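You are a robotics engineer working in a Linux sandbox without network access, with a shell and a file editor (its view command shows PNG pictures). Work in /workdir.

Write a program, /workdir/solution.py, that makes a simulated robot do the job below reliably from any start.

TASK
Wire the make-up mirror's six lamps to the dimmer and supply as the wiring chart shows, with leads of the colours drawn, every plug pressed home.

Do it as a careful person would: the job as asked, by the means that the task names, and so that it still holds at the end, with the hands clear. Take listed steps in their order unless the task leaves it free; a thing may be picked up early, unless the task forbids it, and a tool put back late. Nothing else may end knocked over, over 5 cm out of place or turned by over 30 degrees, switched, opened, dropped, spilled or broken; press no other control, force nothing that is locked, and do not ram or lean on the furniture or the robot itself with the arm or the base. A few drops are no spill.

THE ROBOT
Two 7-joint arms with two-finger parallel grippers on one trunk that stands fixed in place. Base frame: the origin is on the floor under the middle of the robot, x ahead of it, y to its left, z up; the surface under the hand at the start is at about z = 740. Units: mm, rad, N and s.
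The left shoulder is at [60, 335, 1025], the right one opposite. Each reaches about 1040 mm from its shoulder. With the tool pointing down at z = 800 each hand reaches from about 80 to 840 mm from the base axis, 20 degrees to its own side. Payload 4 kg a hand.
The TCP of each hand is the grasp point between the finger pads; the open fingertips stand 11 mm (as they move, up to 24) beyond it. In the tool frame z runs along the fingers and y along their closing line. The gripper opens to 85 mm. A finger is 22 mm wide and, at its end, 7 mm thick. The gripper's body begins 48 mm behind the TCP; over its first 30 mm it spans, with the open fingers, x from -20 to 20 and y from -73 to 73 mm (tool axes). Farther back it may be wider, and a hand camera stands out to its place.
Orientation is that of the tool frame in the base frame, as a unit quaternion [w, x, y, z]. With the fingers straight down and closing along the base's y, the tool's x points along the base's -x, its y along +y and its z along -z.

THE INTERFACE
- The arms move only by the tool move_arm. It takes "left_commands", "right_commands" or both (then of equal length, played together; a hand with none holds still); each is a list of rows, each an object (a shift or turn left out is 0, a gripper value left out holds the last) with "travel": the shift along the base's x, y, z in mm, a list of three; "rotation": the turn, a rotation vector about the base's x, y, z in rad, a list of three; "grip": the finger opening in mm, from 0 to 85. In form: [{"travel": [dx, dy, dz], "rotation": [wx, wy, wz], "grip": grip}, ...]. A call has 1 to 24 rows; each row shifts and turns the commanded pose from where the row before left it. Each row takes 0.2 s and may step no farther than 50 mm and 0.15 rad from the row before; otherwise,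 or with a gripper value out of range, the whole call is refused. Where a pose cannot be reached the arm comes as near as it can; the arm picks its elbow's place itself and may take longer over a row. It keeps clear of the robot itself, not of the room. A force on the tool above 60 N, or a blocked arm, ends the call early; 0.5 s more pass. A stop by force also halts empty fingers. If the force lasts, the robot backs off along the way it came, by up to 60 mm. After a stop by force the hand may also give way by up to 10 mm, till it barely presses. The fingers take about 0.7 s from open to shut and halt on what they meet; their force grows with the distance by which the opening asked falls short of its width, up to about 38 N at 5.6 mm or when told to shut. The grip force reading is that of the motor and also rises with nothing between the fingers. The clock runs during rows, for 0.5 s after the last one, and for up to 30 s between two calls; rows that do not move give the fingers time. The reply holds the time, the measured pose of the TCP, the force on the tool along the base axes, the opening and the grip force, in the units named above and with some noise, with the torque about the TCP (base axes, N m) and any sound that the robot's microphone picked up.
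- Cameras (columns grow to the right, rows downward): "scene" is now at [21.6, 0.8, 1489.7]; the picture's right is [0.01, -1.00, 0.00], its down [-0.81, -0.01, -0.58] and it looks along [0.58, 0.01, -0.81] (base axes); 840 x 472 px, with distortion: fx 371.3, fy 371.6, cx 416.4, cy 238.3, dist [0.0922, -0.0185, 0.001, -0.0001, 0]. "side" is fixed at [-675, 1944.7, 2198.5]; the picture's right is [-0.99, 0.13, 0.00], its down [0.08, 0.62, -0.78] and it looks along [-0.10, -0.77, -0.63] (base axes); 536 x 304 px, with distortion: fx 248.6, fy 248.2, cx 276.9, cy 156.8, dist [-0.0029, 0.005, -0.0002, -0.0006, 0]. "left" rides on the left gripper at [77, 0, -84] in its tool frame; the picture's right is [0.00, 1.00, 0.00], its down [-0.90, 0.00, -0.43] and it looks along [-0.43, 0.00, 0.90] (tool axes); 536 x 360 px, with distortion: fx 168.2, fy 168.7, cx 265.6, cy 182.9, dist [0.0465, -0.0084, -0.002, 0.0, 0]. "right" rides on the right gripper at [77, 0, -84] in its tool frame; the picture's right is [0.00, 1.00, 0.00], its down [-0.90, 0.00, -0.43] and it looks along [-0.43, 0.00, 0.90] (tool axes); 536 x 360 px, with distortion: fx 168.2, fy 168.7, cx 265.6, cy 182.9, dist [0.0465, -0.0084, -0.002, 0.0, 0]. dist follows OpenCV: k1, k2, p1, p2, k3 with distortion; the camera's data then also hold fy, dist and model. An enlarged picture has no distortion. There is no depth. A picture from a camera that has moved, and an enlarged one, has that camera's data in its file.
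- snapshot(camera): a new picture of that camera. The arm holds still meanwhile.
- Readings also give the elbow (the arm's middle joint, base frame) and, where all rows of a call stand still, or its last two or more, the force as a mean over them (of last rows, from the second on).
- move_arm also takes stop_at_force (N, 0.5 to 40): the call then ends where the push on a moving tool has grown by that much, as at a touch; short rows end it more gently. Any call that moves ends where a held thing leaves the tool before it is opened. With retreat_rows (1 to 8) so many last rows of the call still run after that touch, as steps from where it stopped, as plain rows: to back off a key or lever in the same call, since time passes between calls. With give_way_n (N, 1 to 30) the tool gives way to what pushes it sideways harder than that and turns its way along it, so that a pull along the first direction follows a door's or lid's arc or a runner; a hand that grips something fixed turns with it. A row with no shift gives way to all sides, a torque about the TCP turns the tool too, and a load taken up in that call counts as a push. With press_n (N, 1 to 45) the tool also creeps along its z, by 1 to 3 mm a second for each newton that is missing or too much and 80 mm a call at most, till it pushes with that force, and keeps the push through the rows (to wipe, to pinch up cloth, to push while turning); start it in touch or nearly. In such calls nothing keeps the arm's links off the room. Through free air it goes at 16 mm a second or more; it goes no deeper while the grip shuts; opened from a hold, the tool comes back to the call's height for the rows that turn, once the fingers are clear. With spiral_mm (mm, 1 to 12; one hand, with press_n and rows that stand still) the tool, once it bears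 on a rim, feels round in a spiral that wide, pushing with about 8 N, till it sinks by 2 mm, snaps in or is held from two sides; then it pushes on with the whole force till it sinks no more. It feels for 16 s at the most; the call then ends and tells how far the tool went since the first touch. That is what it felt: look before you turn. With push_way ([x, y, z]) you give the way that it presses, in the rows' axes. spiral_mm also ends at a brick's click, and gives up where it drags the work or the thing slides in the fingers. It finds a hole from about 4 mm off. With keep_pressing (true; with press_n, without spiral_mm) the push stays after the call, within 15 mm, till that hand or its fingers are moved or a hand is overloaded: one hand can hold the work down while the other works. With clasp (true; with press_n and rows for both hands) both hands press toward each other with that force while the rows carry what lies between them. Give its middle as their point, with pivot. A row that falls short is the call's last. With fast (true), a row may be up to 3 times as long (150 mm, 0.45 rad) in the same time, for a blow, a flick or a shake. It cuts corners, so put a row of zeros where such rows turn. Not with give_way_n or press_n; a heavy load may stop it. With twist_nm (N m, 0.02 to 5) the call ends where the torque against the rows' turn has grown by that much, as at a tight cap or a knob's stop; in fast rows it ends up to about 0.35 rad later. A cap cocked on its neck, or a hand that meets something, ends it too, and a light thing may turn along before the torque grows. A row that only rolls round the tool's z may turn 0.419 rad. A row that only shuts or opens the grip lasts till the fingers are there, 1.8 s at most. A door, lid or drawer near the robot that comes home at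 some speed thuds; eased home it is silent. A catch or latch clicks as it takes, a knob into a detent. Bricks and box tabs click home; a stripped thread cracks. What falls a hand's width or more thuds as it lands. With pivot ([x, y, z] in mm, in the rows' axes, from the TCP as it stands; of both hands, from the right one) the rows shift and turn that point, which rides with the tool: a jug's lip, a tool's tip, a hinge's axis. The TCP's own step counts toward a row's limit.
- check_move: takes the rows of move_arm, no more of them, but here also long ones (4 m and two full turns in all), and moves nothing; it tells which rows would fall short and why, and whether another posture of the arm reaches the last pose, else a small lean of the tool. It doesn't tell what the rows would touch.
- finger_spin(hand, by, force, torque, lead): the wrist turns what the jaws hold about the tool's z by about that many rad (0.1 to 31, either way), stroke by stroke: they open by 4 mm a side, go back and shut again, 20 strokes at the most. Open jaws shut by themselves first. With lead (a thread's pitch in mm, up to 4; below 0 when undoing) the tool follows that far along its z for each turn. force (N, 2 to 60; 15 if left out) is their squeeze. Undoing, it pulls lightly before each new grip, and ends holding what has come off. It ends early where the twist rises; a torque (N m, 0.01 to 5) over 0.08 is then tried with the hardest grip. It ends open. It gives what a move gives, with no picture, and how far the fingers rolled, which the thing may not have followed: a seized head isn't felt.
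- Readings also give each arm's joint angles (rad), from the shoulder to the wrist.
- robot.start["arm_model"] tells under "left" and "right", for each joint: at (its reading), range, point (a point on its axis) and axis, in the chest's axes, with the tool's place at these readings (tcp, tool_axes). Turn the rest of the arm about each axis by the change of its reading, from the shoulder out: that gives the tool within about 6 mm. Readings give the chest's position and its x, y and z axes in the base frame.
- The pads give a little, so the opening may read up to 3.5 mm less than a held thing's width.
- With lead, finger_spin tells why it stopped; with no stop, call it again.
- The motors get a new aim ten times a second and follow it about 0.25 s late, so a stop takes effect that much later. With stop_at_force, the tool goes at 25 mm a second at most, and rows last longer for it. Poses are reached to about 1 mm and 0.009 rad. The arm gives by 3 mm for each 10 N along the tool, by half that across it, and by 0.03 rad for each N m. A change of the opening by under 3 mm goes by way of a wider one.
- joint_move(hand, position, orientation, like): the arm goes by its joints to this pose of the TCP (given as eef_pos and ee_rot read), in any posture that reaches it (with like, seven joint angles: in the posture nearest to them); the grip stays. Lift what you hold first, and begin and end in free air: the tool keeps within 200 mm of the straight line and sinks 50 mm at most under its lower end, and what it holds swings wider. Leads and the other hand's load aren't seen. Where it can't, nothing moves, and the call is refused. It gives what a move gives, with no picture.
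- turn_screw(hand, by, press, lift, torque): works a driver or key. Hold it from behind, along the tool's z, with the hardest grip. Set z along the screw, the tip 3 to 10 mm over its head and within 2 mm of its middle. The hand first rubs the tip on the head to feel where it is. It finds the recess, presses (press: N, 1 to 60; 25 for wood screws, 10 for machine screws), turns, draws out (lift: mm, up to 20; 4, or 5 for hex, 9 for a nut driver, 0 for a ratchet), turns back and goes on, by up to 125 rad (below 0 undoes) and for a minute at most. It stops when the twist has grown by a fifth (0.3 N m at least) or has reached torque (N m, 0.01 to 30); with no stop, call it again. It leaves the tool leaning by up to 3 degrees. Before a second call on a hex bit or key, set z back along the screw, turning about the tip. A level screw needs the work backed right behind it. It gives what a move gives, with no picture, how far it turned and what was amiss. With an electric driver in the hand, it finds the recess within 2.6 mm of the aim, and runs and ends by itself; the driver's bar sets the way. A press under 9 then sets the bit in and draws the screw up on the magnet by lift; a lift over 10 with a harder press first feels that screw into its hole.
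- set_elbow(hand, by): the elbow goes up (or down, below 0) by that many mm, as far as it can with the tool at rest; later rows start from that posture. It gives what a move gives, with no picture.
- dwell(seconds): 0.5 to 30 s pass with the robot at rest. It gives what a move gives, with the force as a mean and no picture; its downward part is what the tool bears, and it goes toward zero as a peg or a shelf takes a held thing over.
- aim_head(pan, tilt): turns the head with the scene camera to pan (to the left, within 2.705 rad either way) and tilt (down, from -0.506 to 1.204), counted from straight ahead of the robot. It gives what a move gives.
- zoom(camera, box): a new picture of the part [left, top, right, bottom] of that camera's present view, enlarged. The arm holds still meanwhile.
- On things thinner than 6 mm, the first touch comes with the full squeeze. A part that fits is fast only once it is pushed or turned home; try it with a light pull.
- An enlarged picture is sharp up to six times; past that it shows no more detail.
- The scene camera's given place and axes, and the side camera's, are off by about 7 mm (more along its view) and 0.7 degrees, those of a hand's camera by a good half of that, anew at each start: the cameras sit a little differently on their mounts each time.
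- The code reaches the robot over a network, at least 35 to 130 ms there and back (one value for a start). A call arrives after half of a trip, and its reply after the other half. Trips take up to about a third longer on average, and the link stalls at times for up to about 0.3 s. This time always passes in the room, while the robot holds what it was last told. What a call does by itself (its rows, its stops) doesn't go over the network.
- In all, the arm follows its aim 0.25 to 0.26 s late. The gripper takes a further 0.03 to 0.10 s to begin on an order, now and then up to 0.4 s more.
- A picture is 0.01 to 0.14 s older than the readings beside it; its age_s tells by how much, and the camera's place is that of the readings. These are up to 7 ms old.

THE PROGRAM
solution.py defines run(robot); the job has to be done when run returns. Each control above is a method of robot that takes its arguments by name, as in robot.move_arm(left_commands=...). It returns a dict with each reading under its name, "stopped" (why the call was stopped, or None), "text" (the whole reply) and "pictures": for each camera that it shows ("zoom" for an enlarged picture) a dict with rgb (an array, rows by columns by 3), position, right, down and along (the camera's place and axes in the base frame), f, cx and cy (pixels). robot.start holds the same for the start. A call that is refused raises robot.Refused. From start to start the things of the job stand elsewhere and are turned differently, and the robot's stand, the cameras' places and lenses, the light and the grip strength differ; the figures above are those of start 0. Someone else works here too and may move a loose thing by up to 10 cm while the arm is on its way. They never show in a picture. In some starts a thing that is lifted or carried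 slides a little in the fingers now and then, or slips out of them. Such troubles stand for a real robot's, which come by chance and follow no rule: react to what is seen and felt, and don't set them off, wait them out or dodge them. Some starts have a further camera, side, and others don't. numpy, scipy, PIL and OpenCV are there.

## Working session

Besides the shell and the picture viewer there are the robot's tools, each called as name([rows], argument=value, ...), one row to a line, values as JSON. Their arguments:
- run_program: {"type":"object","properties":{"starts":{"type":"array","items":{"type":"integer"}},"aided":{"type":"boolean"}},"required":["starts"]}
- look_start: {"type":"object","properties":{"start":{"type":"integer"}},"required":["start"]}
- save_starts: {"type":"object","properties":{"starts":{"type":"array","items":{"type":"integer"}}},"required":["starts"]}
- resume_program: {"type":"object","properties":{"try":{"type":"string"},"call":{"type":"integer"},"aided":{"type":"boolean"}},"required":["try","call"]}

Start 0 reads:
time: 0.0
left_eef_pos: [426.9, 171.1, 1069.0]
left_ee_rot: [0.0, -0.001, 1.0, 0.0]
left_contact_force: [0.2, -0.3, -0.1]
left_wrist_torque: [0.01, 0.03, 0.01]
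left_grip_width: 84.7
left_grip_force: 0.0
left_joint angles: [-0.079, 0.278, -0.644, 1.52, 0.168, 1.401, 2.564]
left_elbow: [171.4, 344.7, 1431.1]
right_eef_pos: [462.2, -286.0, 1037.8]
right_ee_rot: [0.0, 0.0, 1.0, 0.0]
right_contact_force: [1.0, 0.4, -0.5]
right_wrist_torque: [0.04, -0.01, 0.0]
right_grip_width: 85.3
right_grip_force: 0.1
right_joint angles: [-0.738, 0.651, -1.473, 1.576, 0.649, 1.508, 2.382]
right_elbow: [237.8, -506.6, 1363.6]
chest position: [-0.0, 0.2, 1024.8]
chest axes: [[1.0, 0.0004, 0.0], [-0.0004, 1.0, 0.0], [0.0, 0.0, 1.0]]
head pan, tilt: [0.01, 0.946]
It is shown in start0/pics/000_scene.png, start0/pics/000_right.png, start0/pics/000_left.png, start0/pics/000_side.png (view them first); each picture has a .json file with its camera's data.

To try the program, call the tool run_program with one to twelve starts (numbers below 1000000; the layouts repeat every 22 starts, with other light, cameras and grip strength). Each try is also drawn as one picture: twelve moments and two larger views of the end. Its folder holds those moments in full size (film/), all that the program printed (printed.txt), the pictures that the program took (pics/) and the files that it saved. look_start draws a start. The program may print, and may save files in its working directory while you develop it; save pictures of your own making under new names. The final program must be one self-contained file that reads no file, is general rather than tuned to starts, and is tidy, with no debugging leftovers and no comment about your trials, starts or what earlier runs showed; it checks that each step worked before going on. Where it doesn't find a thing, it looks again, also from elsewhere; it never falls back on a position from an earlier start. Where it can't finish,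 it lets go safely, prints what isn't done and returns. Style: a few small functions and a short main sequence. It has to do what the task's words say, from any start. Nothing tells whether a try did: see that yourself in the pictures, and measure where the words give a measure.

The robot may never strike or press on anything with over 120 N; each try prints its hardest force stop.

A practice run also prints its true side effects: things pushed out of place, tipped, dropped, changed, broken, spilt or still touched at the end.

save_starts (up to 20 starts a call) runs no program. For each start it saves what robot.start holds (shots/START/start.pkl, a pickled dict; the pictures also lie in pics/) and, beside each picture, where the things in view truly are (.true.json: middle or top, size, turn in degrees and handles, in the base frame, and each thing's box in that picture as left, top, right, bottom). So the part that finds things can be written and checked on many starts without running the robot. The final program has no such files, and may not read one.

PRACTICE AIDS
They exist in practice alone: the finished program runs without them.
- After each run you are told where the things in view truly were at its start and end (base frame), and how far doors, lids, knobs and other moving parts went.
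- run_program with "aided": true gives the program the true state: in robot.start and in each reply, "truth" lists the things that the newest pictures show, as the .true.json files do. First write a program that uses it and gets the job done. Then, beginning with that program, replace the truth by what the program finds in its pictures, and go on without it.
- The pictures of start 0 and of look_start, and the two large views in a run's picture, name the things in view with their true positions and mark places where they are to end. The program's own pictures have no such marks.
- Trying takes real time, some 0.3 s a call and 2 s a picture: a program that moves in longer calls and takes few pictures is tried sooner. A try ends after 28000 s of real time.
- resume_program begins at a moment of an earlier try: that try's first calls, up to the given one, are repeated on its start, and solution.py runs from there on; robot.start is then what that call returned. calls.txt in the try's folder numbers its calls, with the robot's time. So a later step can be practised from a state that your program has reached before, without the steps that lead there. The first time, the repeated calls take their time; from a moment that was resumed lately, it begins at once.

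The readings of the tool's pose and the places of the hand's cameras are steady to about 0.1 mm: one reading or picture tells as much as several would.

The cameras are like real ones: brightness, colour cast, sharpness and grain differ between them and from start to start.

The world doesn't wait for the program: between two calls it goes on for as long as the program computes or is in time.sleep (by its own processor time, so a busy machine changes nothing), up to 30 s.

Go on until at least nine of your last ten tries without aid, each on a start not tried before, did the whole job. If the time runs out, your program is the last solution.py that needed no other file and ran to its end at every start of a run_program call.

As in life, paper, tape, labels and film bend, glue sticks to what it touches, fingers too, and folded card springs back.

```bash
cd /workdir; ls -laR . | head -60; cat start0/pics/*.json; nproc; free -g; python3 -c "import cv2, scipy, numpy; print(cv2.__version__, scipy.__version__, numpy.__version__)"
```

```text
.:
total 16
drwxr-xr-x  4 agent agent 4096 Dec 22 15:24 .
drwxr-xr-x 22 root  root  4096 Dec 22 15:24 ..
drwxr-xr-x  2 agent agent 4096 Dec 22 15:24 pics
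drwxr-xr-x  3 agent agent 4096 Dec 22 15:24 start0

./pics:
total 8
drwxr-xr-x 2 agent agent 4096 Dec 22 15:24 .
drwxr-xr-x 4 agent agent 4096 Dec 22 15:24 ..

./start0:
total 12
drwxr-xr-x 3 agent agent 4096 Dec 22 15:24 .
drwxr-xr-x 4 agent agent 4096 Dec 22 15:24 ..
drwxr-xr-x 2 agent agent 4096 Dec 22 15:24 pics

./start0/pics:
total 1172
drwxr-xr-x 2 agent agent   4096 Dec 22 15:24 .
drwxr-xr-x 3 agent agent   4096 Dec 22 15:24 ..
-rw-r--r-- 1 agent agent    268 Jan  1  1970 000_left.json
-rw-r--r-- 1 agent agent 240635 Jan  1  1970 000_left.png
-rw-r--r-- 1 agent agent    269 Jan  1  1970 000_right.json
-rw-r--r-- 1 agent agent 246062 Jan  1  1970 000_right.png
-rw-r--r-- 1 agent agent    270 Jan  1  1970 000_scene.json
-rw-r--r-- 1 agent agent 467673 Jan  1  1970 000_scene.png
-rw-r--r-- 1 agent agent    277 Jan  1  1970 000_side.json
-rw-r--r-- 1 agent agent 210088 Jan  1  1970 000_side.png
{"position": [351.0, 172.1, 1153.5], "right": [-0.0022, 1.0, 0.0005], "down": [0.9025, 0.0018, 0.4307], "along": [0.4307, 0.0015, -0.9025], "f": 168.2, "cx": 265.6, "cy": 182.9, "fy": 168.7, "dist": [0.0465, -0.0084, -0.002, 0.0, 0], "model": "radial", "age_s": 0.038}{"position": [386.6, -285.6, 1122.3], "right": [-0.0009, 1.0, 0.0011], "down": [0.9023, 0.0003, 0.4311], "along": [0.4311, 0.0014, -0.9023], "f": 168.2, "cx": 265.6, "cy": 182.9, "fy": 168.7, "dist": [0.0465, -0.0084, -0.002, 0.0, 0], "model": "radial", "age_s": 0.025}{"position": [21.6, 0.8, 1489.7], "right": [0.0111, -0.9999, 0.0], "down": [-0.8115, -0.009, -0.5843], "along": [0.5842, 0.0065, -0.8116], "f": 371.3, "cx": 416.4, "cy": 238.3, "fy": 371.6, "dist": [0.0922, -0.0185, 0.001, -0.0001, 0], "model": "radial", "age_s": 0.046}{"position": [-675.0, 1944.7, 2198.5], "right": [-0.9913, 0.1315, 0.0], "down": [0.0825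, 0.6217, -0.7789], "along": [-0.1025, -0.7722, -0.6271], "f": 248.6, "cx": 276.9, "cy": 156.8, "fy": 248.2, "dist": [-0.0029, 0.005, -0.0002, -0.0006, 0], "model": "radial", "age_s": 0.043}2
               total        used        free      shared  buff/cache   available
Mem:               3           0           3           0           0           3
Swap:              0           0           0
4.12.0 1.16.1 2.3.5
```

View /workdir/start0/pics/000_scene.png

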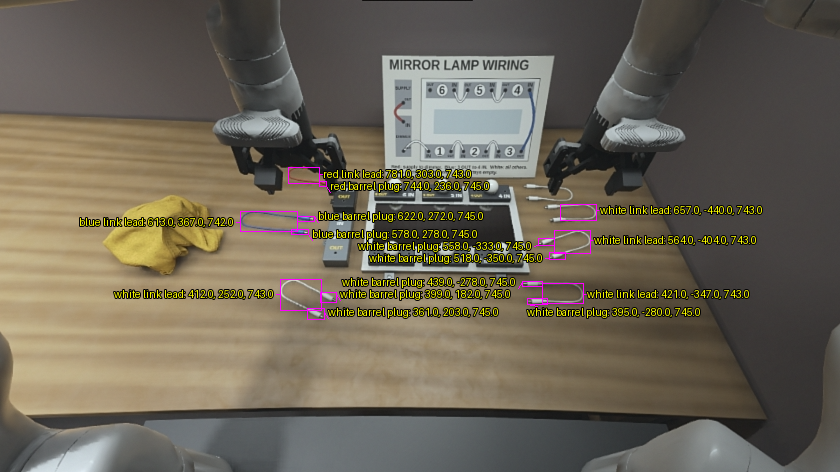

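View /workdir/start0/pics/000_right.png

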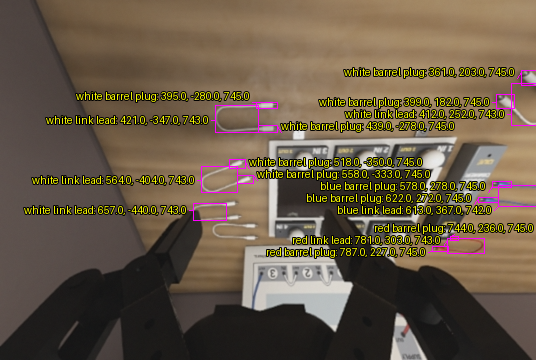

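View /workdir/start0/pics/000_left.png

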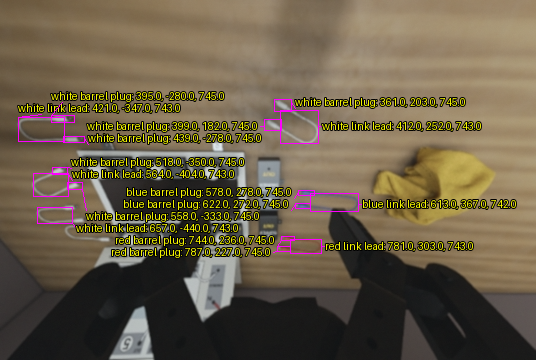

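View /workdir/start0/pics/000_side.png

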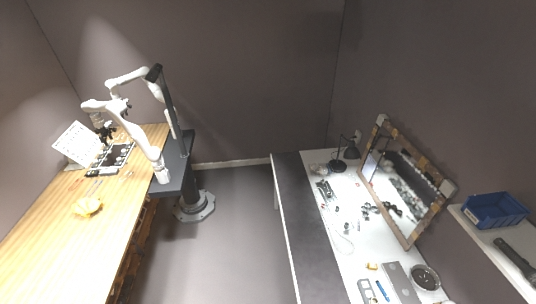

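save_starts(starts=[0,1,2,3,4,5,6,7,8,9,10,11])

```text
shots/0: start.pkl, pics/000_scene.true.json, pics/000_right.true.json, pics/000_left.true.json, pics/000_side.true.json
shots/1: start.pkl, pics/000_scene.true.json, pics/000_right.true.json, pics/000_left.true.json, pics/000_side.true.json
shots/2: start.pkl, pics/000_scene.true.json, pics/000_right.true.json, pics/000_left.true.json, pics/000_side.true.json
shots/3: start.pkl, pics/000_scene.true.json, pics/000_right.true.json, pics/000_left.true.json, pics/000_side.true.json
shots/4: start.pkl, pics/000_scene.true.json, pics/000_right.true.json, pics/000_left.true.json, pics/000_side.true.json
shots/5: start.pkl, pics/000_scene.true.json, pics/000_right.true.json, pics/000_left.true.json, pics/000_side.true.json
shots/6: start.pkl, pics/000_scene.true.json, pics/000_right.true.json, pics/000_left.true.json, pics/000_side.true.json
shots/7: start.pkl, pics/000_scene.true.json, pics/000_right.true.json, pics/000_left.true.json, pics/000_side.true.json
shots/8: start.pkl, pics/000_scene.true.json, pics/000_right.true.json, pics/000_left.true.json, pics/000_side.true.json
shots/9: start.pkl, pics/000_scene.true.json, pics/000_right.true.json, pics/000_left.true.json, pics/000_side.true.json
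shots/10: start.pkl, pics/000_scene.true.json, pics/000_right.true.json, pics/000_left.true.json, pics/000_side.true.json
shots/11: start.pkl, pics/000_scene.true.json, pics/000_right.true.json, pics/000_left.true.json, pics/000_side.true.json
```

```bash
cd /workdir; ls -la shots/0 shots/0/pics; cat shots/0/pics/000_scene.true.json; python3 -c "
import pickle
d=pickle.load(open('shots/0/start.pkl','rb'))
for k,v in d.items():
    if k=='pictures':
        for c,p in v.items(): print(c,{a:(b if a!='rgb' else b.shape) for a,b in p.items()})
    else: print(k,v)
"
```

```text
shots/0:
total 2788
drwxr-xr-x  3 agent agent    4096 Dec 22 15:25 .
drwxr-xr-x 14 agent agent    4096 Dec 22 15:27 ..
drwxr-xr-x  2 agent agent    4096 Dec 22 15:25 pics
-rw-r--r--  1 agent agent 2841613 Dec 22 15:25 start.pkl

shots/0/pics:
total 1156
drwxr-xr-x 2 agent agent   4096 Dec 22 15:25 .
drwxr-xr-x 3 agent agent   4096 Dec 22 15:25 ..
-rw-r--r-- 1 agent agent    268 Jan  1  1970 000_left.json
-rw-r--r-- 1 agent agent 223361 Jan  1  1970 000_left.png
-rw-r--r-- 1 agent agent   3061 Jan  1  1970 000_left.true.json
-rw-r--r-- 1 agent agent    269 Jan  1  1970 000_right.json
-rw-r--r-- 1 agent agent 226086 Jan  1  1970 000_right.png
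-rw-r--r-- 1 agent agent   3072 Jan  1  1970 000_right.true.json
-rw-r--r-- 1 agent agent    270 Jan  1  1970 000_scene.json
-rw-r--r-- 1 agent agent 465134 Jan  1  1970 000_scene.png
-rw-r--r-- 1 agent agent   3047 Jan  1  1970 000_scene.true.json
-rw-r--r-- 1 agent agent    277 Jan  1  1970 000_side.json
-rw-r--r-- 1 agent agent 219407 Jan  1  1970 000_side.png
-rw-r--r-- 1 agent agent   2612 Jan  1  1970 000_side.true.json
{"time_s": 0.0, "things": [{"name": "red link lead", "centre": [781.0, 303.0, 743.0], "corners": [[748.0, 256.0, 745.0], [792.0, 247.0, 745.0], [805.0, 336.0, 742.0], [771.0, 342.0, 742.0]], "top_z": 745.0, "box": [288, 167, 319, 183]}, {"name": "red barrel plug", "centre": [744.0, 236.0, 745.0], "size": [11.0, 11.0, 42.0], "yaw": -17.0, "tilt": 90, "foot_top_z": [740.0, 751.0], "box": [319, 181, 326, 186]}, {"name": "red barrel plug", "centre": [787.0, 227.0, 745.0], "size": [11.0, 11.0, 42.0], "yaw": 176.0, "tilt": 90, "foot_top_z": [740.0, 751.0]}, {"name": "blue link lead", "centre": [613.0, 367.0, 742.0], "corners": [[581.0, 298.0, 745.0], [625.0, 292.0, 745.0], [637.0, 422.0, 742.0], [606.0, 426.0, 742.0]], "top_z": 745.0, "box": [240, 211, 297, 231]}, {"name": "blue barrel plug", "centre": [578.0, 278.0, 745.0], "size": [11.0, 11.0, 42.0], "yaw": -8.0, "tilt": 90, "foot_top_z": [740.0, 751.0], "box": [291, 229, 308, 234]}, {"name": "blue barrel plug", "centre": [622.0, 272.0, 745.0], "size": [11.0, 11.0, 42.0], "yaw": 171.0, "tilt": 90, "foot_top_z": [740.0, 751.0], "box": [297, 216, 314, 221]}, {"name": "white link lead", "centre": [412.0, 252.0, 743.0], "corners": [[370.0, 220.0, 745.0], [409.0, 200.0, 745.0], [442.0, 274.0, 742.0], [414.0, 288.0, 742.0]], "top_z": 745.0, "box": [280, 279, 321, 310]}, {"name": "white barrel plug", "centre":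 [361.0, 203.0, 745.0], "size": [11.0, 11.0, 42.0], "yaw": -33.0, "tilt": 90, "foot_top_z": [740.0, 751.0], "box": [307, 308, 324, 319]}, {"name": "white barrel plug", "centre": [399.0, 182.0, 745.0], "size": [11.0, 11.0, 42.0], "yaw": 157.0, "tilt": 90, "foot_top_z": [740.0, 751.0], "box": [320, 292, 336, 302]}, {"name": "white link lead", "centre": [421.0, -347.0, 743.0], "corners": [[396.0, -300.0, 745.0], [407.0, -380.0, 742.0], [438.0, -379.0, 742.0], [440.0, -298.0, 745.0]], "top_z": 745.0, "box": [542, 283, 583, 303]}, {"name": "white barrel plug", "centre": [395.0, -280.0, 745.0], "size": [11.0, 11.0, 42.0], "yaw": 7.0, "tilt": 90, "foot_top_z": [740.0, 751.0], "box": [527, 298, 547, 304]}, {"name": "white barrel plug", "centre": [439.0, -278.0, 745.0], "size": [11.0, 11.0, 42.0], "yaw": 178.0, "tilt": 90, "foot_top_z": [740.0, 751.0], "box": [522, 281, 542, 286]}, {"name": "white link lead", "centre": [564.0, -404.0, 743.0], "corners": [[525.0, -368.0, 745.0], [562.0, -440.0, 742.0], [591.0, -428.0, 742.0], [566.0, -351.0, 745.0]], "top_z": 745.0, "box": [554, 230, 590, 253]}, {"name": "white barrel plug", "centre": [518.0, -350.0, 745.0], "size": [11.0, 11.0, 42.0], "yaw": 27.0, "tilt": 90, "foot_top_z": [740.0, 751.0], "box": [549, 252, 565, 259]}, {"name": "white barrel plug", "centre": [558.0, -333.0, 745.0], "size": [11.0, 11.0, 42.0], "yaw": -162.0, "tilt": 90, "foot_top_z": [740.0, 751.0], "box": [538, 238, 554, 245]}, {"name": "white link lead", "centre": [657.0, -440.0, 743.0], "corners": [[629.0, -395.0, 745.0], [645.0, -474.0, 742.0], [676.0, -471.0, 742.0], [673.0, -390.0, 745.0]], "top_z": 745.0, "box": [560, 204, 596, 220]}]}stopped None
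text time: 0.0
left_eef_pos: [426.9, 171.1, 1069.0]
left_ee_rot: [0.0, -0.001, 1.0, 0.0]
left_contact_force: [0.2, -0.3, -0.1]
left_wrist_torque: [0.01, 0.03, 0.01]
left_grip_width: 84.7
left_grip_force: 0.0
left_joint angles: [-0.079, 0.278, -0.644, 1.52, 0.168, 1.401, 2.564]
left_elbow: [171.4, 344.7, 1431.1]
right_eef_pos: [462.2, -286.0, 1037.8]
right_ee_rot: [0.0, 0.0, 1.0, 0.0]
right_contact_force: [1.0, 0.4, -0.5]
right_wrist_torque: [0.04, -0.01, 0.0]
right_grip_width: 85.3
right_grip_force: 0.1
right_joint angles: [-0.738, 0.651, -1.473, 1.576, 0.649, 1.508, 2.382]
right_elbow: [237.8, -506.6, 1363.6]
chest position: [-0.0, 0.2, 1024.8]
chest axes: [[1.0, 0.0004, 0.0], [-0.0004, 1.0, 0.0], [0.0, 0.0, 1.0]]
head pan, tilt: [0.01, 0.946]
time 0.0
left_eef_pos [426.9, 171.1, 1069.0]
left_ee_rot [0.0, -0.001, 1.0, 0.0]
left_contact_force [0.2, -0.3, -0.1]
left_wrist_torque [0.01, 0.03, 0.01]
left_grip_width 84.7
left_grip_force 0.0
left_joint angles [-0.079, 0.278, -0.644, 1.52, 0.168, 1.401, 2.564]
left_elbow [171.4, 344.7, 1431.1]
right_eef_pos [462.2, -286.0, 1037.8]
right_ee_rot [0.0, 0.0, 1.0, 0.0]
right_contact_force [1.0, 0.4, -0.5]
right_wrist_torque [0.04, -0.01, 0.0]
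right_grip_width 85.3
right_grip_force 0.1
right_joint angles [-0.738, 0.651, -1.473, 1.576, 0.649, 1.508, 2.382]
right_elbow [237.8, -506.6, 1363.6]
chest position [-0.0, 0.2, 1024.8]
chest axes [[1.0, 0.0004, 0.0], [-0.0004, 1.0, 0.0], [0.0, 0.0, 1.0]]
head pan, tilt [0.01, 0.946]
scene {'position': array([2.1600e+01, 8.0000e-01, 1.4897e+03]), 'right': array([ 0.0111, -0.9999,  0.    ]), 'down': array([-0.8115, -0.009 , -0.5843]), 'along': array([ 0.5842,  0.0065, -0.8116]), 'f': 371.3, 'cx': 416.4, 'cy': 238.3, 'fy': 371.6, 'dist': array([ 0.0922, -0.0185,  0.001 , -0.0001,  0.    ]), 'model': 'radial', 'age_s': 0.046, 'rgb': (472, 840, 3)}
right {'position': array([ 386.6, -285.6, 1122.3]), 'right': array([-9.0e-04,  1.0e+00,  1.1e-03]), 'down': array([9.023e-01, 3.000e-04, 4.311e-01]), 'along': array([ 0.4311,  0.0014, -0.9023]), 'f': 168.2, 'cx': 265.6, 'cy': 182.9, 'fy': 168.7, 'dist': array([ 0.0465, -0.0084, -0.002 ,  0.    ,  0.    ]), 'model': 'radial', 'age_s': 0.025, 'rgb': (360, 536, 3)}
left {'position': array([ 351. ,  172.1, 1153.5]), 'right': array([-2.2e-03,  1.0e+00,  5.0e-04]), 'down': array([0.9025, 0.0018, 0.4307]), 'along': array([ 0.4307,  0.0015, -0.9025]), 'f': 168.2, 'cx': 265.6, 'cy': 182.9, 'fy': 168.7, 'dist': array([ 0.0465, -0.0084, -0.002 ,  0.    ,  0.    ]), 'model': 'radial', 'age_s': 0.038, 'rgb': (360, 536, 3)}
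side {'position': array([-675. , 1944.7, 2198.5]), 'right': array([-0.9913,  0.1315,  0.    ]), 'down': array([ 0.0825,  0.6217, -0.7789]), 'along': array([-0.1025, -0.7722, -0.6271]), 'f': 248.6, 'cx': 276.9, 'cy': 156.8, 'fy': 248.2, 'dist': array([-0.0029,  0.005 , -0.0002, -0.0006,  0.    ]), 'model': 'radial', 'age_s': 0.043, 'rgb': (304, 536, 3)}
arm_model {'left': {'at': [-0.07802, 0.27716, -0.6442, 1.51931, 0.16755, 1.40063, 2.56441], 'range': [[-3.05433, 3.05433], [-2.19911, 2.19911], [-3.05433, 3.05433], [0.03491, 2.53073], [-3.05433, 3.05433], [-2.04204, 2.04204], [-3.05433, 3.05433]], 'point': [[60.0, 330.0, -128.4], [59.6, 335.4, 0.0], [116.5, 346.2, 202.4], [170.6, 345.3, 405.8], [339.5, 228.0, 371.6], [427.0, 171.0, 353.7], [427.0, 170.8, 186.2]], 'axis': [[0.0, 0.0, -1.0], [-0.0779, 0.997, 0.0], [0.2727, 0.0213, 0.9619], [0.5136, 0.8421, -0.1643], [0.8265, -0.537, -0.169], [0.5449, 0.8385, 0.0001], [0.0004, -0.0001, -1.0]], 'slides': [False, False, False, False, False, False, False], 'tcp': [427.0, 170.8, 44.2], 'tool_axes': [[-1.0, -0.0009, -0.0004], [-0.0009, 1.0, -0.0001], [0.0004, -0.0001, -1.0]]}, 'right': {'at': [-0.73758, 0.65188, -1.47393, 1.57551, 0.64996, 1.50744, 2.38237], 'range': [[-3.05433, 3.05433], [-2.19911, 2.19911], [-3.05433, 3.05433], [0.03491, 2.53073], [-3.05433, 3.05433], [-2.04204, 2.04204], [-3.05433, 3.05433]], 'point': [[60.0, -330.0, -128.4], [56.4, -334.0, 0.0], [146.5, -424.5, 167.2], [237.7, -506.5, 338.3], [385.3, -359.5, 329.2], [461.9, -286.7, 322.6], [461.9, -286.5, 155.1]], 'axis': [[0.0, 0.0, 1.0], [0.6725, 0.7401, 0.0], [-0.4489, 0.408, -0.795], [-0.5205, 0.6038, 0.6038], [-0.7242, -0.6867, 0.0624], [-0.6881, 0.7256, -0.0003], [-0.0009, -0.0004, 1.0]], 'slides': [False, False, False, False, False, False, False], 'tcp':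 [462.0, -286.4, 13.1], 'tool_axes': [[-1.0, 0.0003, -0.0009], [0.0003, 1.0, 0.0004], [0.0009, 0.0004, -1.0]]}}
```

save_starts(starts=[12,13,14,15,16,17,18,19,20,21])

```text
shots/12: start.pkl, pics/000_scene.true.json, pics/000_right.true.json, pics/000_left.true.json, pics/000_side.true.json
shots/13: start.pkl, pics/000_scene.true.json, pics/000_right.true.json, pics/000_left.true.json, pics/000_side.true.json
shots/14: start.pkl, pics/000_scene.true.json, pics/000_right.true.json, pics/000_left.true.json, pics/000_side.true.json
shots/15: start.pkl, pics/000_scene.true.json, pics/000_right.true.json, pics/000_left.true.json, pics/000_side.true.json
shots/16: start.pkl, pics/000_scene.true.json, pics/000_right.true.json, pics/000_left.true.json, pics/000_side.true.json
shots/17: start.pkl, pics/000_scene.true.json, pics/000_right.true.json, pics/000_left.true.json, pics/000_side.true.json
shots/18: start.pkl, pics/000_scene.true.json, pics/000_right.true.json, pics/000_left.true.json, pics/000_side.true.json
shots/19: start.pkl, pics/000_scene.true.json, pics/000_right.true.json, pics/000_left.true.json, pics/000_side.true.json
shots/20: start.pkl, pics/000_scene.true.json, pics/000_right.true.json, pics/000_left.true.json, pics/000_side.true.json
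shots/21: start.pkl, pics/000_scene.true.json, pics/000_right.true.json, pics/000_left.true.json, pics/000_side.true.json
```

```bash
cd /workdir; mkdir -p v; cat > mont.py <<'E'
import sys,cv2,numpy as np
def mont(ims,cols,out,scale=1.0,labels=None):
    h=max(i.shape[0] for i in ims); w=max(i.shape[1] for i in ims)
    rows=(len(ims)+cols-1)//cols
    M=np.zeros((rows*h,cols*w,3),np.uint8)
    for k,i in enumerate(ims):
        r,c=divmod(k,cols)
        if i.ndim==2: i=np.dstack([i]*3)
        M[r*h:r*h+i.shape[0],c*w:c*w+i.shape[1]]=i
        if labels: cv2.putText(M,str(labels[k]),(c*w+4,r*h+16),0,0.55,(0,255,255),2)
    if scale!=1: M=cv2.resize(M,None,fx=scale,fy=scale,interpolation=cv2.INTER_AREA if scale<1 else cv2.INTER_CUBIC)
    cv2.imwrite(out,M)
if __name__=='__main__':
    out=sys.argv[1]; cols=int(sys.argv[2]); sc=float(sys.argv[3])
    fs=sys.argv[4:]
    mont([cv2.imread(f) for f in fs],cols,out,sc,[f.split('/')[-1][:-4] for f in fs])
E
python3 -c "
from mont import *
for a in (0,8,16):
    ss=list(range(a,min(a+8,22)))
    mont([cv2.imread(f'shots/{s}/pics/000_scene.png') for s in ss],2,f'v/m{a}.png',1,ss)
"
```

```text
(no output)
```

View /workdir/v/m0.png

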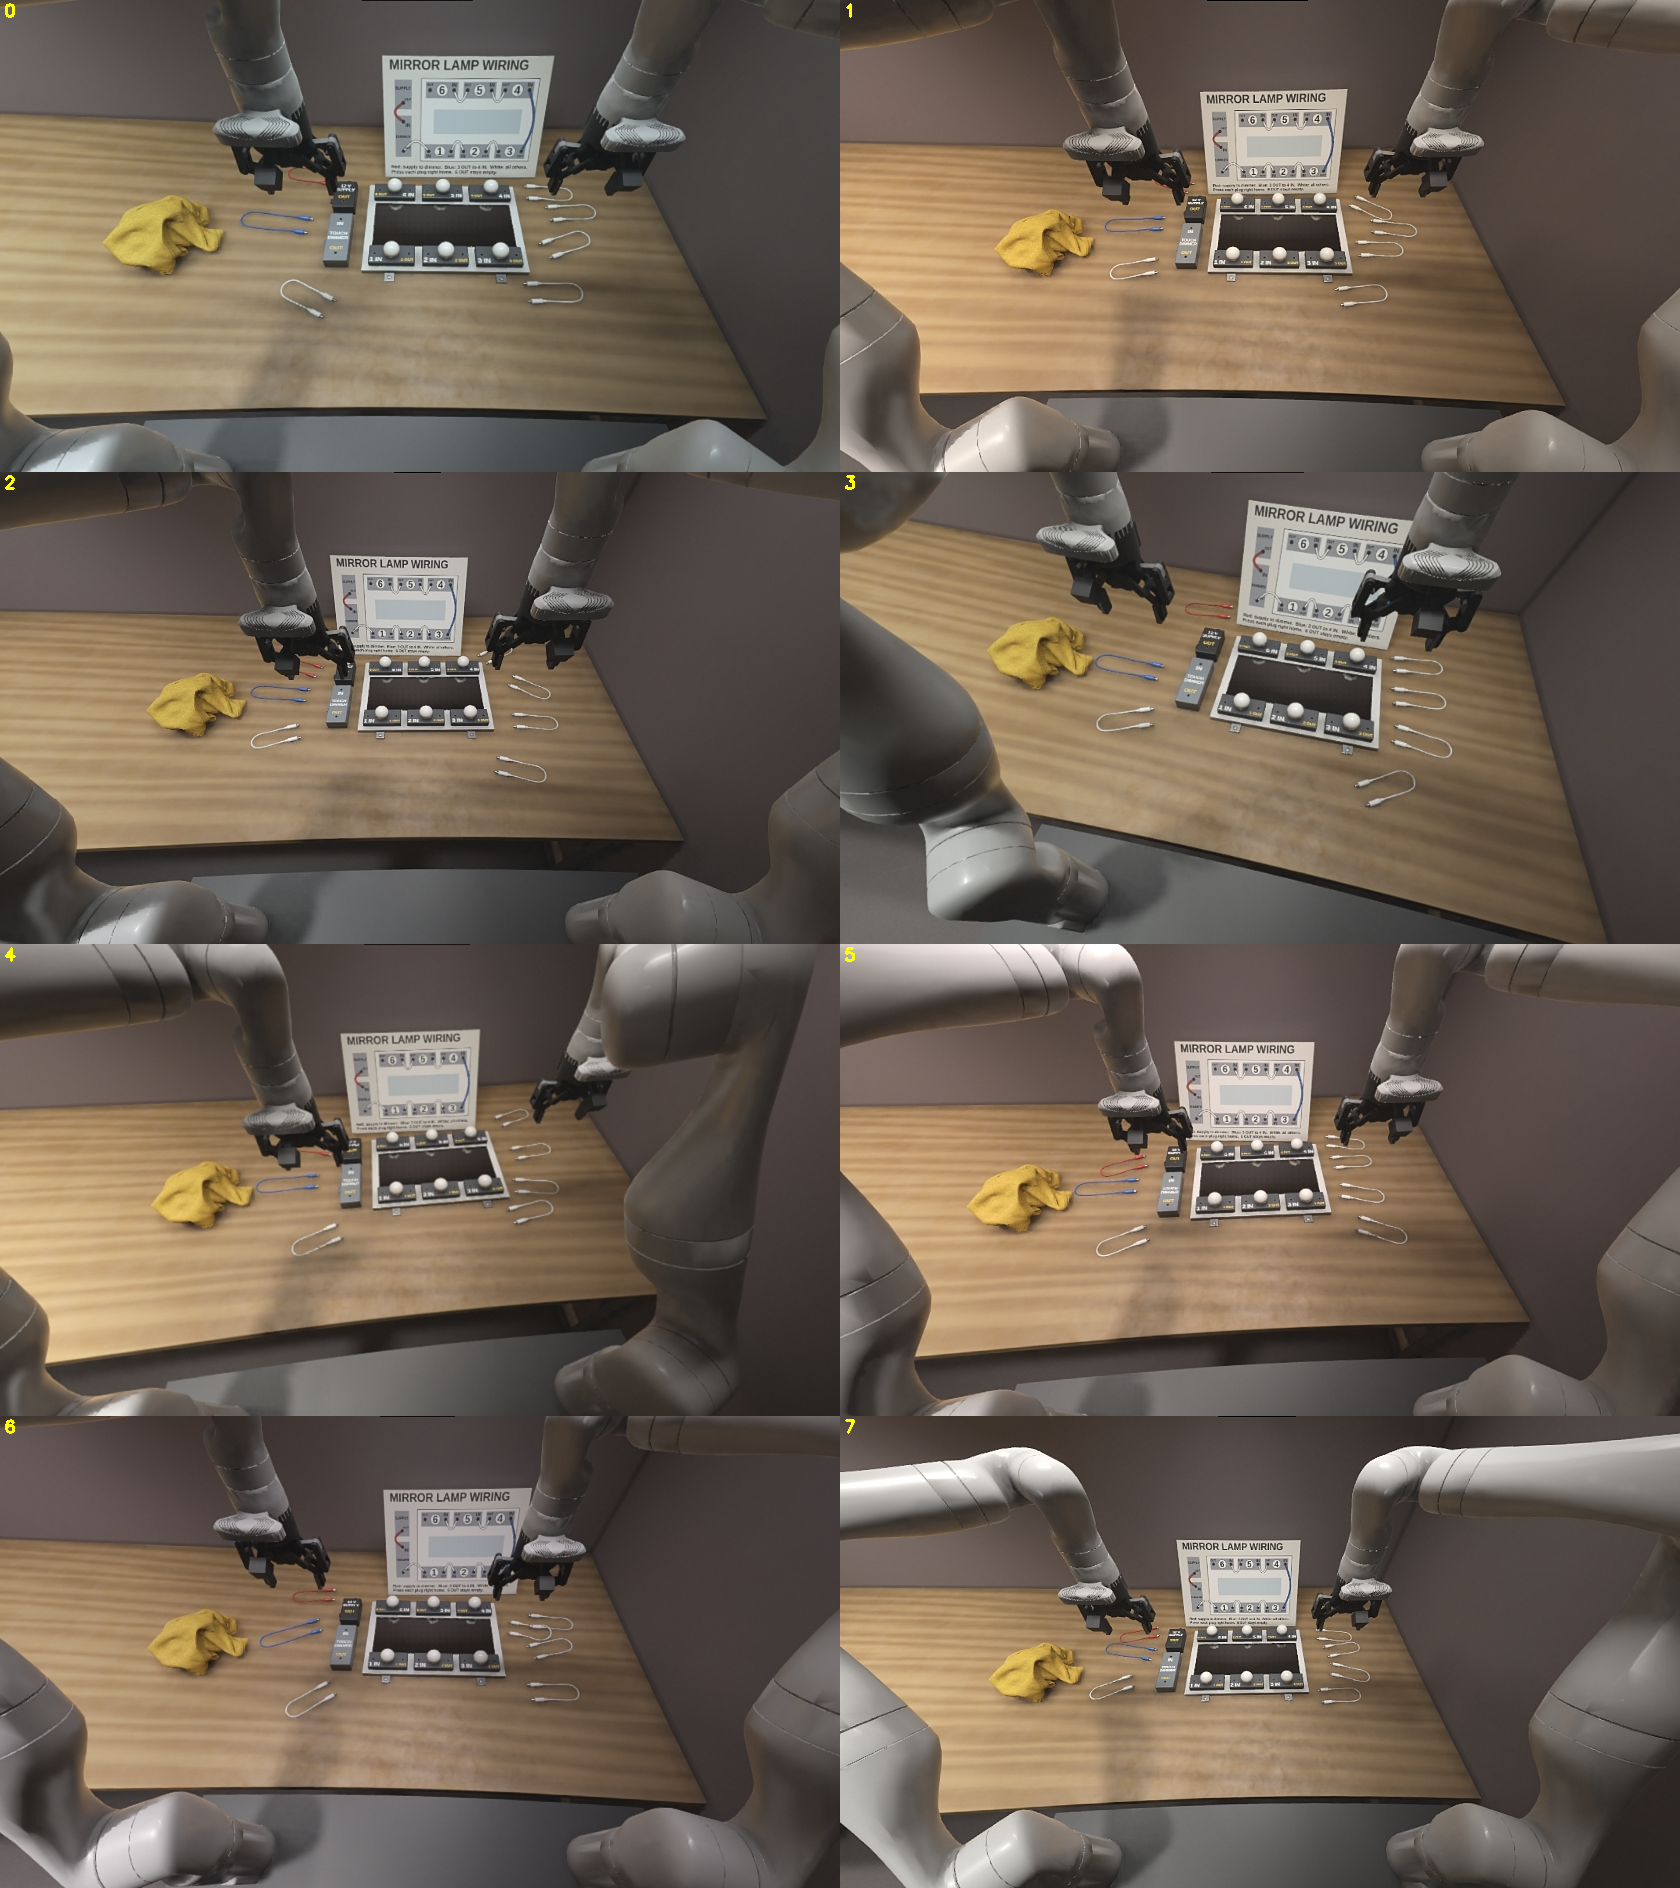

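View /workdir/v/m8.png

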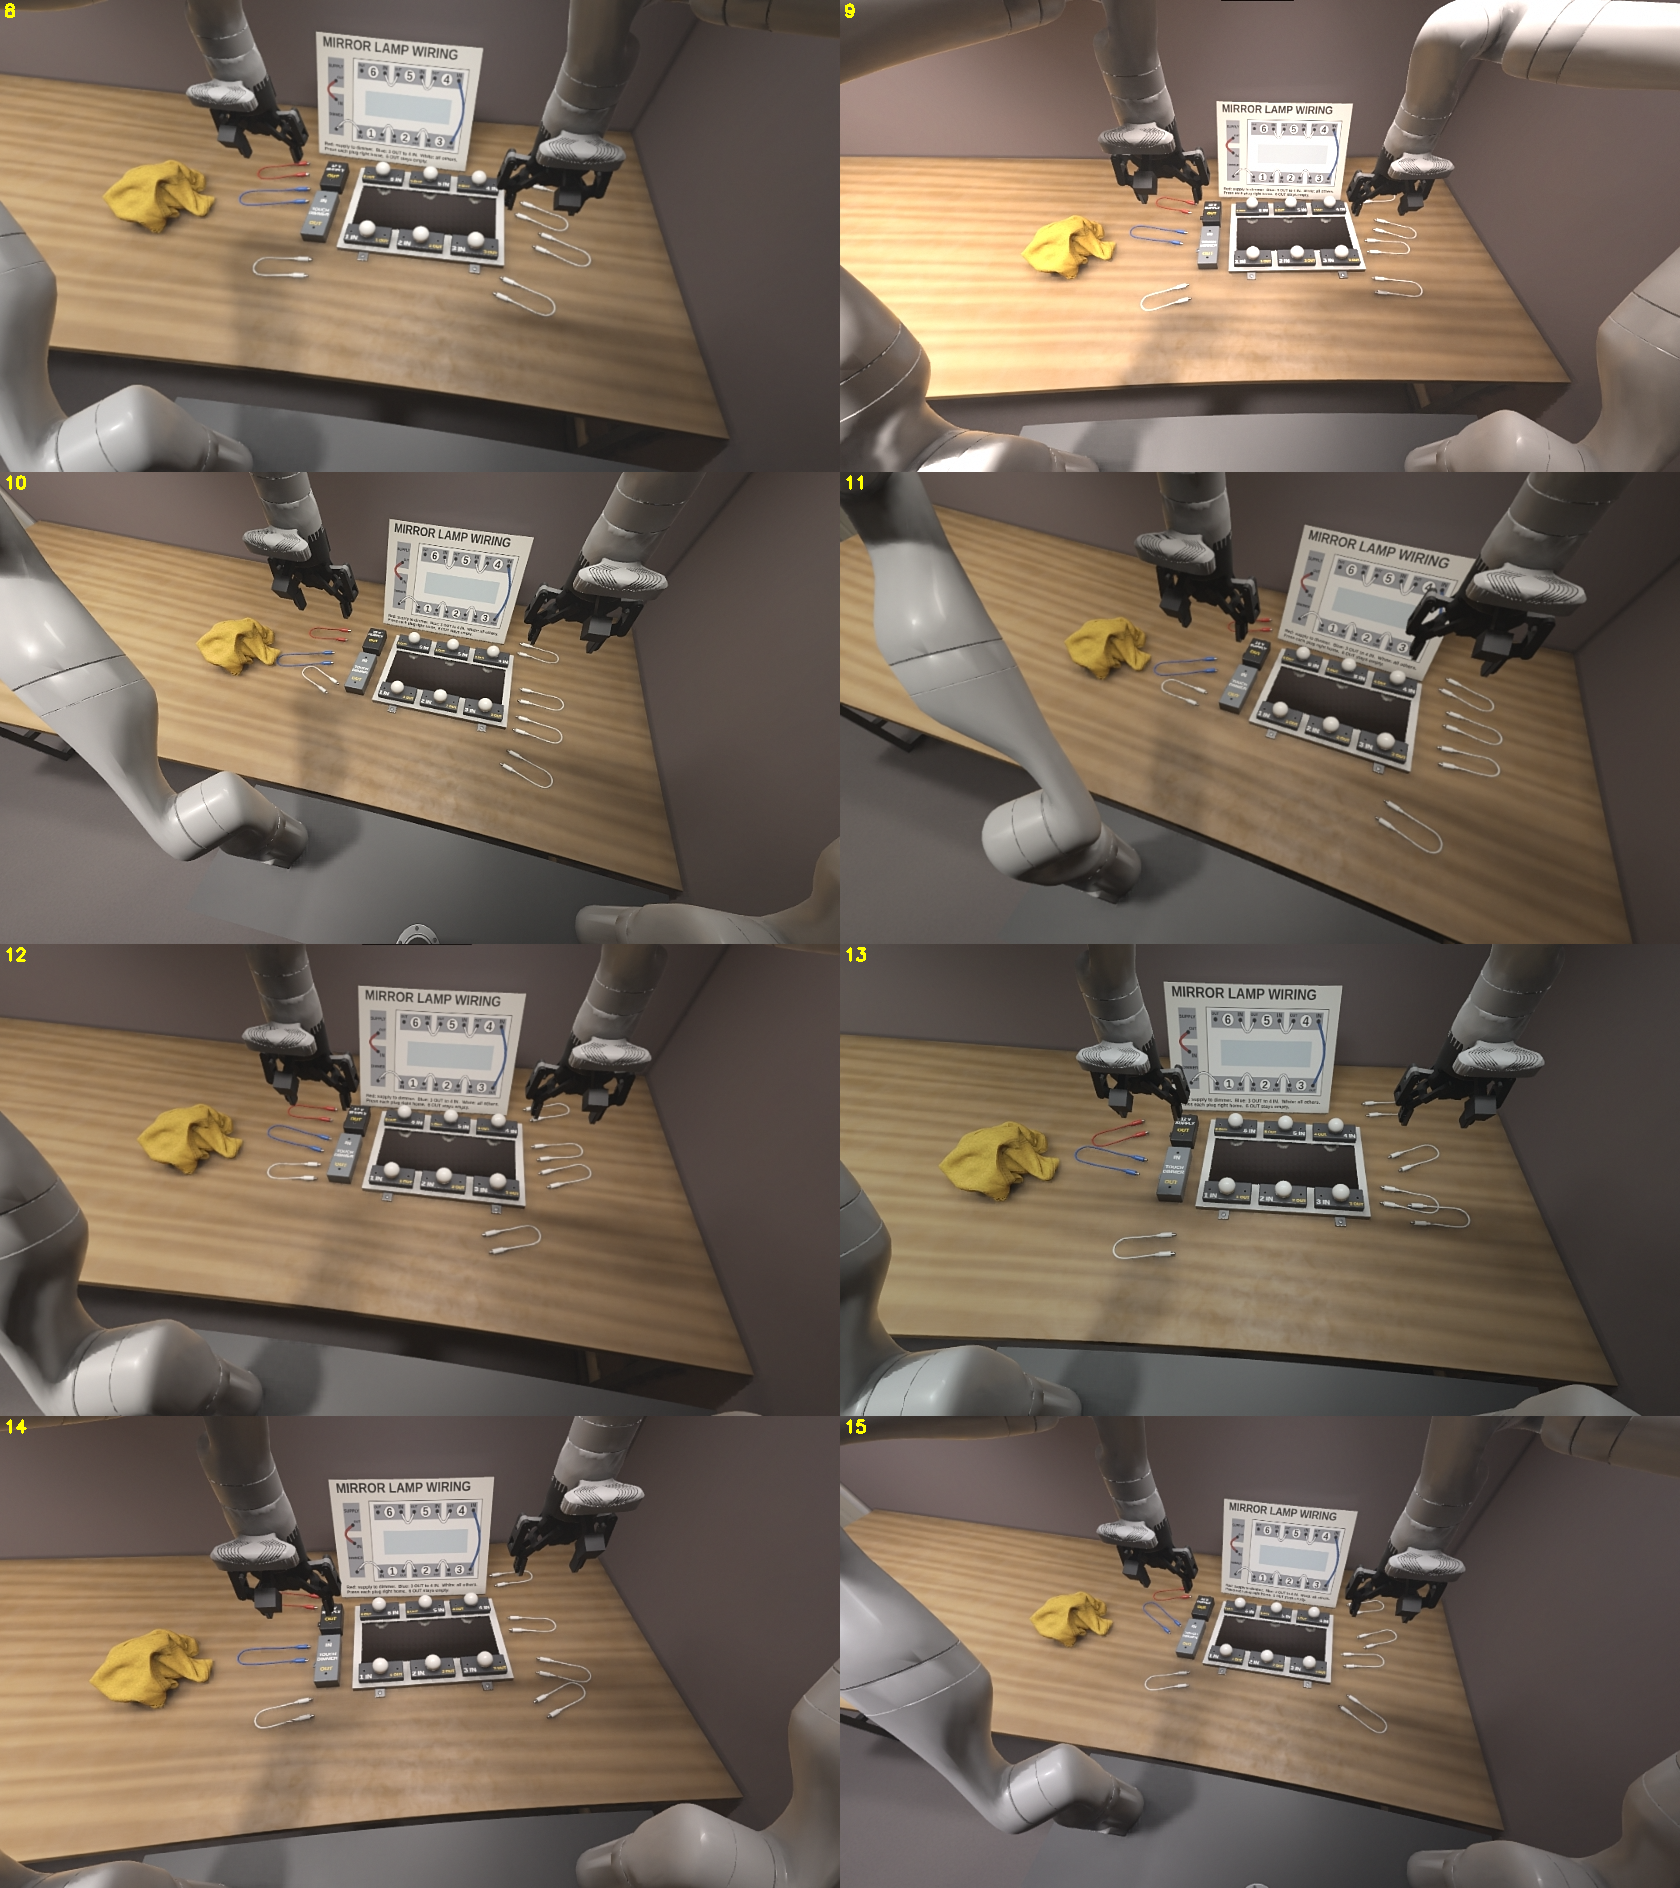

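View /workdir/v/m16.png

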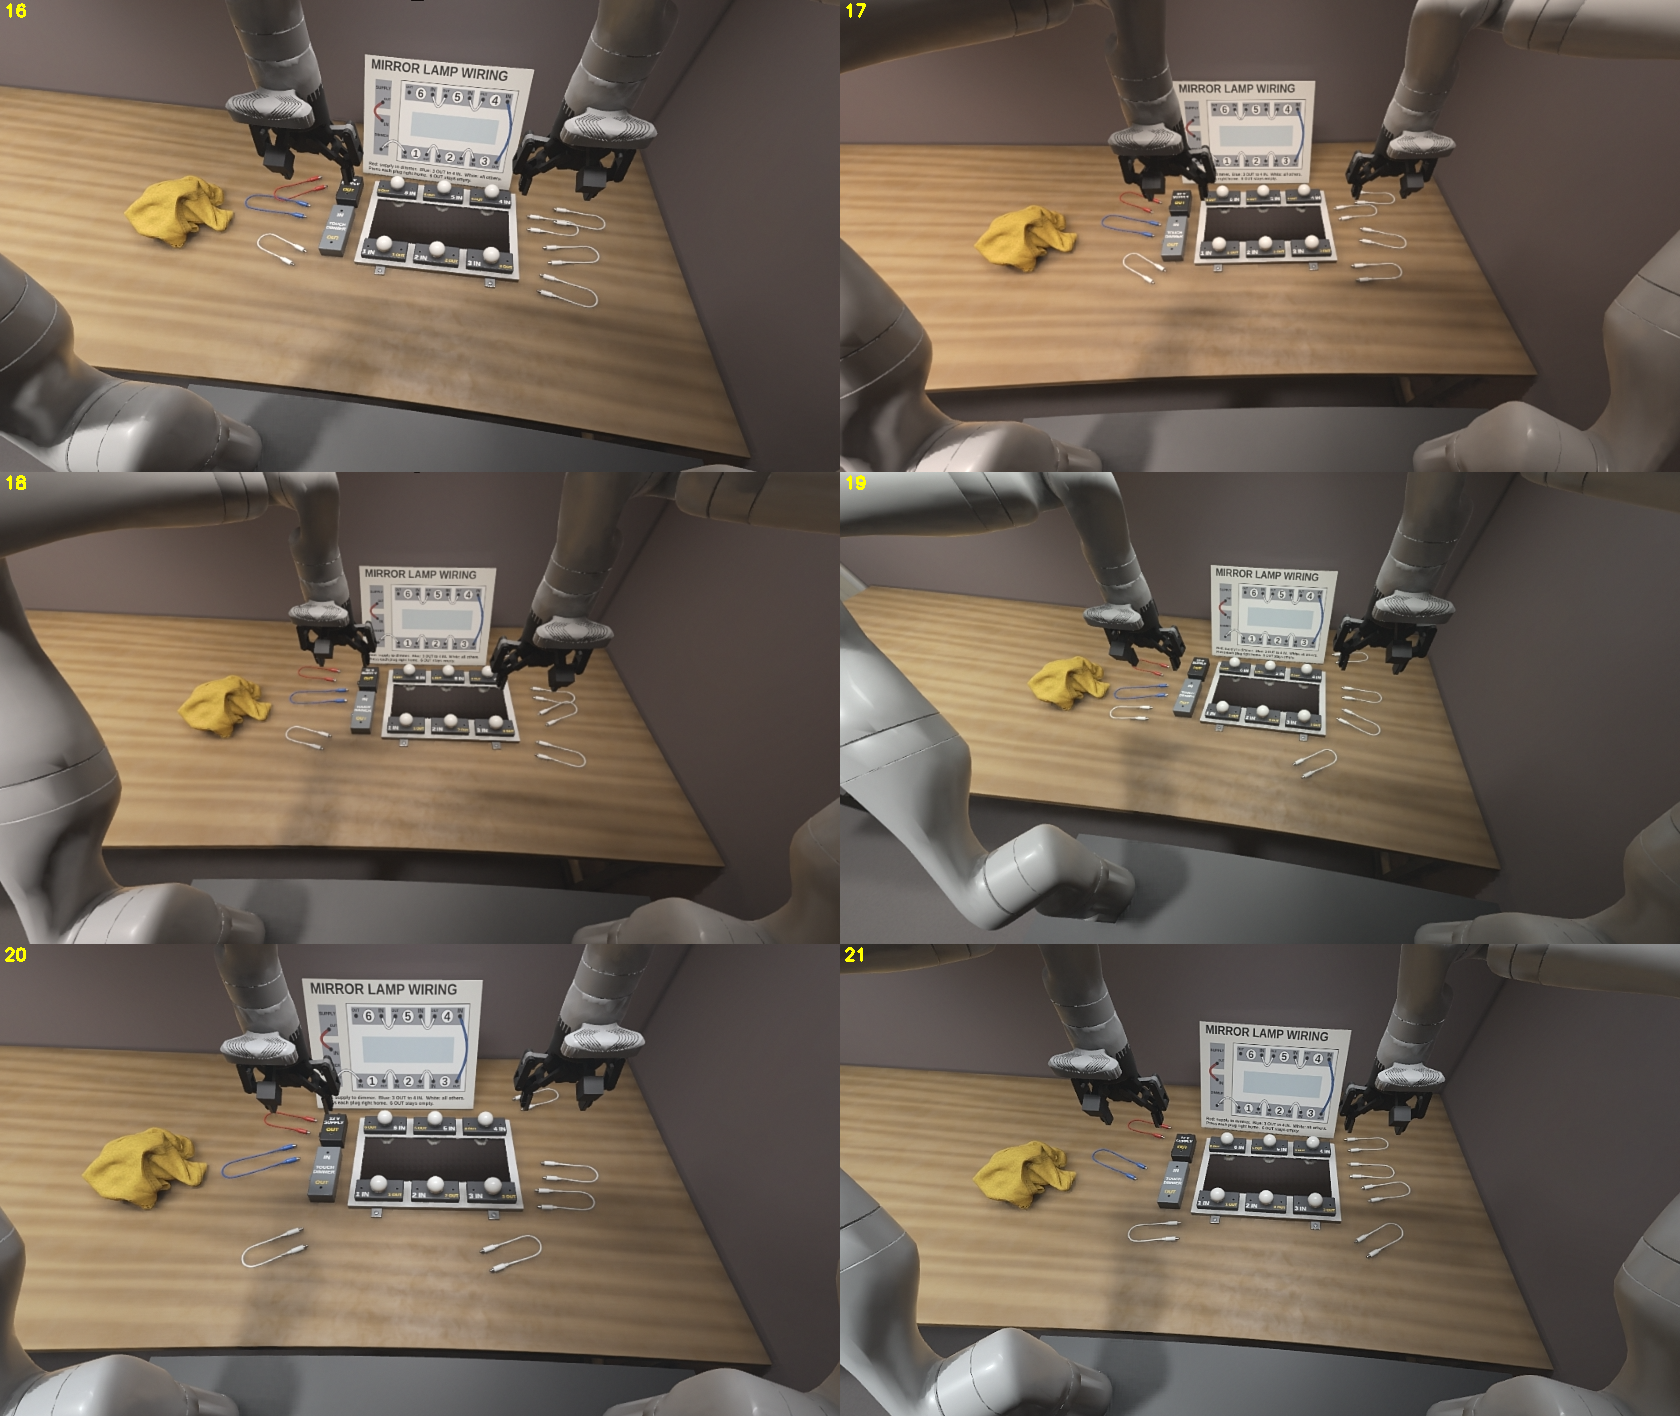

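```bash
cd /workdir; cat > solution.py <<'E'
import numpy as np, pickle
def run(robot):
    print(robot.start.keys())
    print(robot.start.get('truth'))
    print([a for a in dir(robot) if not a.startswith('_')])
    r=robot.zoom(camera='scene',box=[375,48,560,185])
    print({k:(v if k!='rgb' else v.shape) for k,v in r['pictures']['zoom'].items()}); print(r['text']); print(r.keys())
    r=robot.zoom(camera='scene',box=[315,170,435,285])
    print({k:(v if k!='rgb' else v.shape) for k,v in r['pictures']['zoom'].items()})
    r=robot.zoom(camera='scene',box=[420,170,540,285])
    r=robot.zoom(camera='scene',box=[515,265,595,315])
    print({k:(v if k!='rgb' else v.shape) for k,v in r['pictures']['zoom'].items()})
    rows=[{'travel':[-5,0,-25]}]*8
    r=robot.move_arm(right_commands=rows,left_commands=[{'travel':[15,-5,-25]}]*8)
    print(r['text']); print(r.keys(), r['pictures'].keys())
    r=robot.snapshot(camera='right')
    r=robot.snapshot(camera='left')
    r=robot.zoom(camera='right',box=[168,80,368,240])
    print({k:(v if k!='rgb' else v.shape) for k,v in r['pictures']['zoom'].items()})
    r=robot.zoom(camera='left',box=[168,80,368,240])
    r=robot.zoom(camera='left',box=[0,0,536,360])
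    print({k:(v if k!='rgb' else v.shape) for k,v in r['pictures']['zoom'].items()})
    print(r.get('truth'))
    r=robot.check_move(left_commands=[{'travel':[0,0,-100],'rotation':[0,-1.5,0]}])
    print(r)
E
```

```text
(no output)
```

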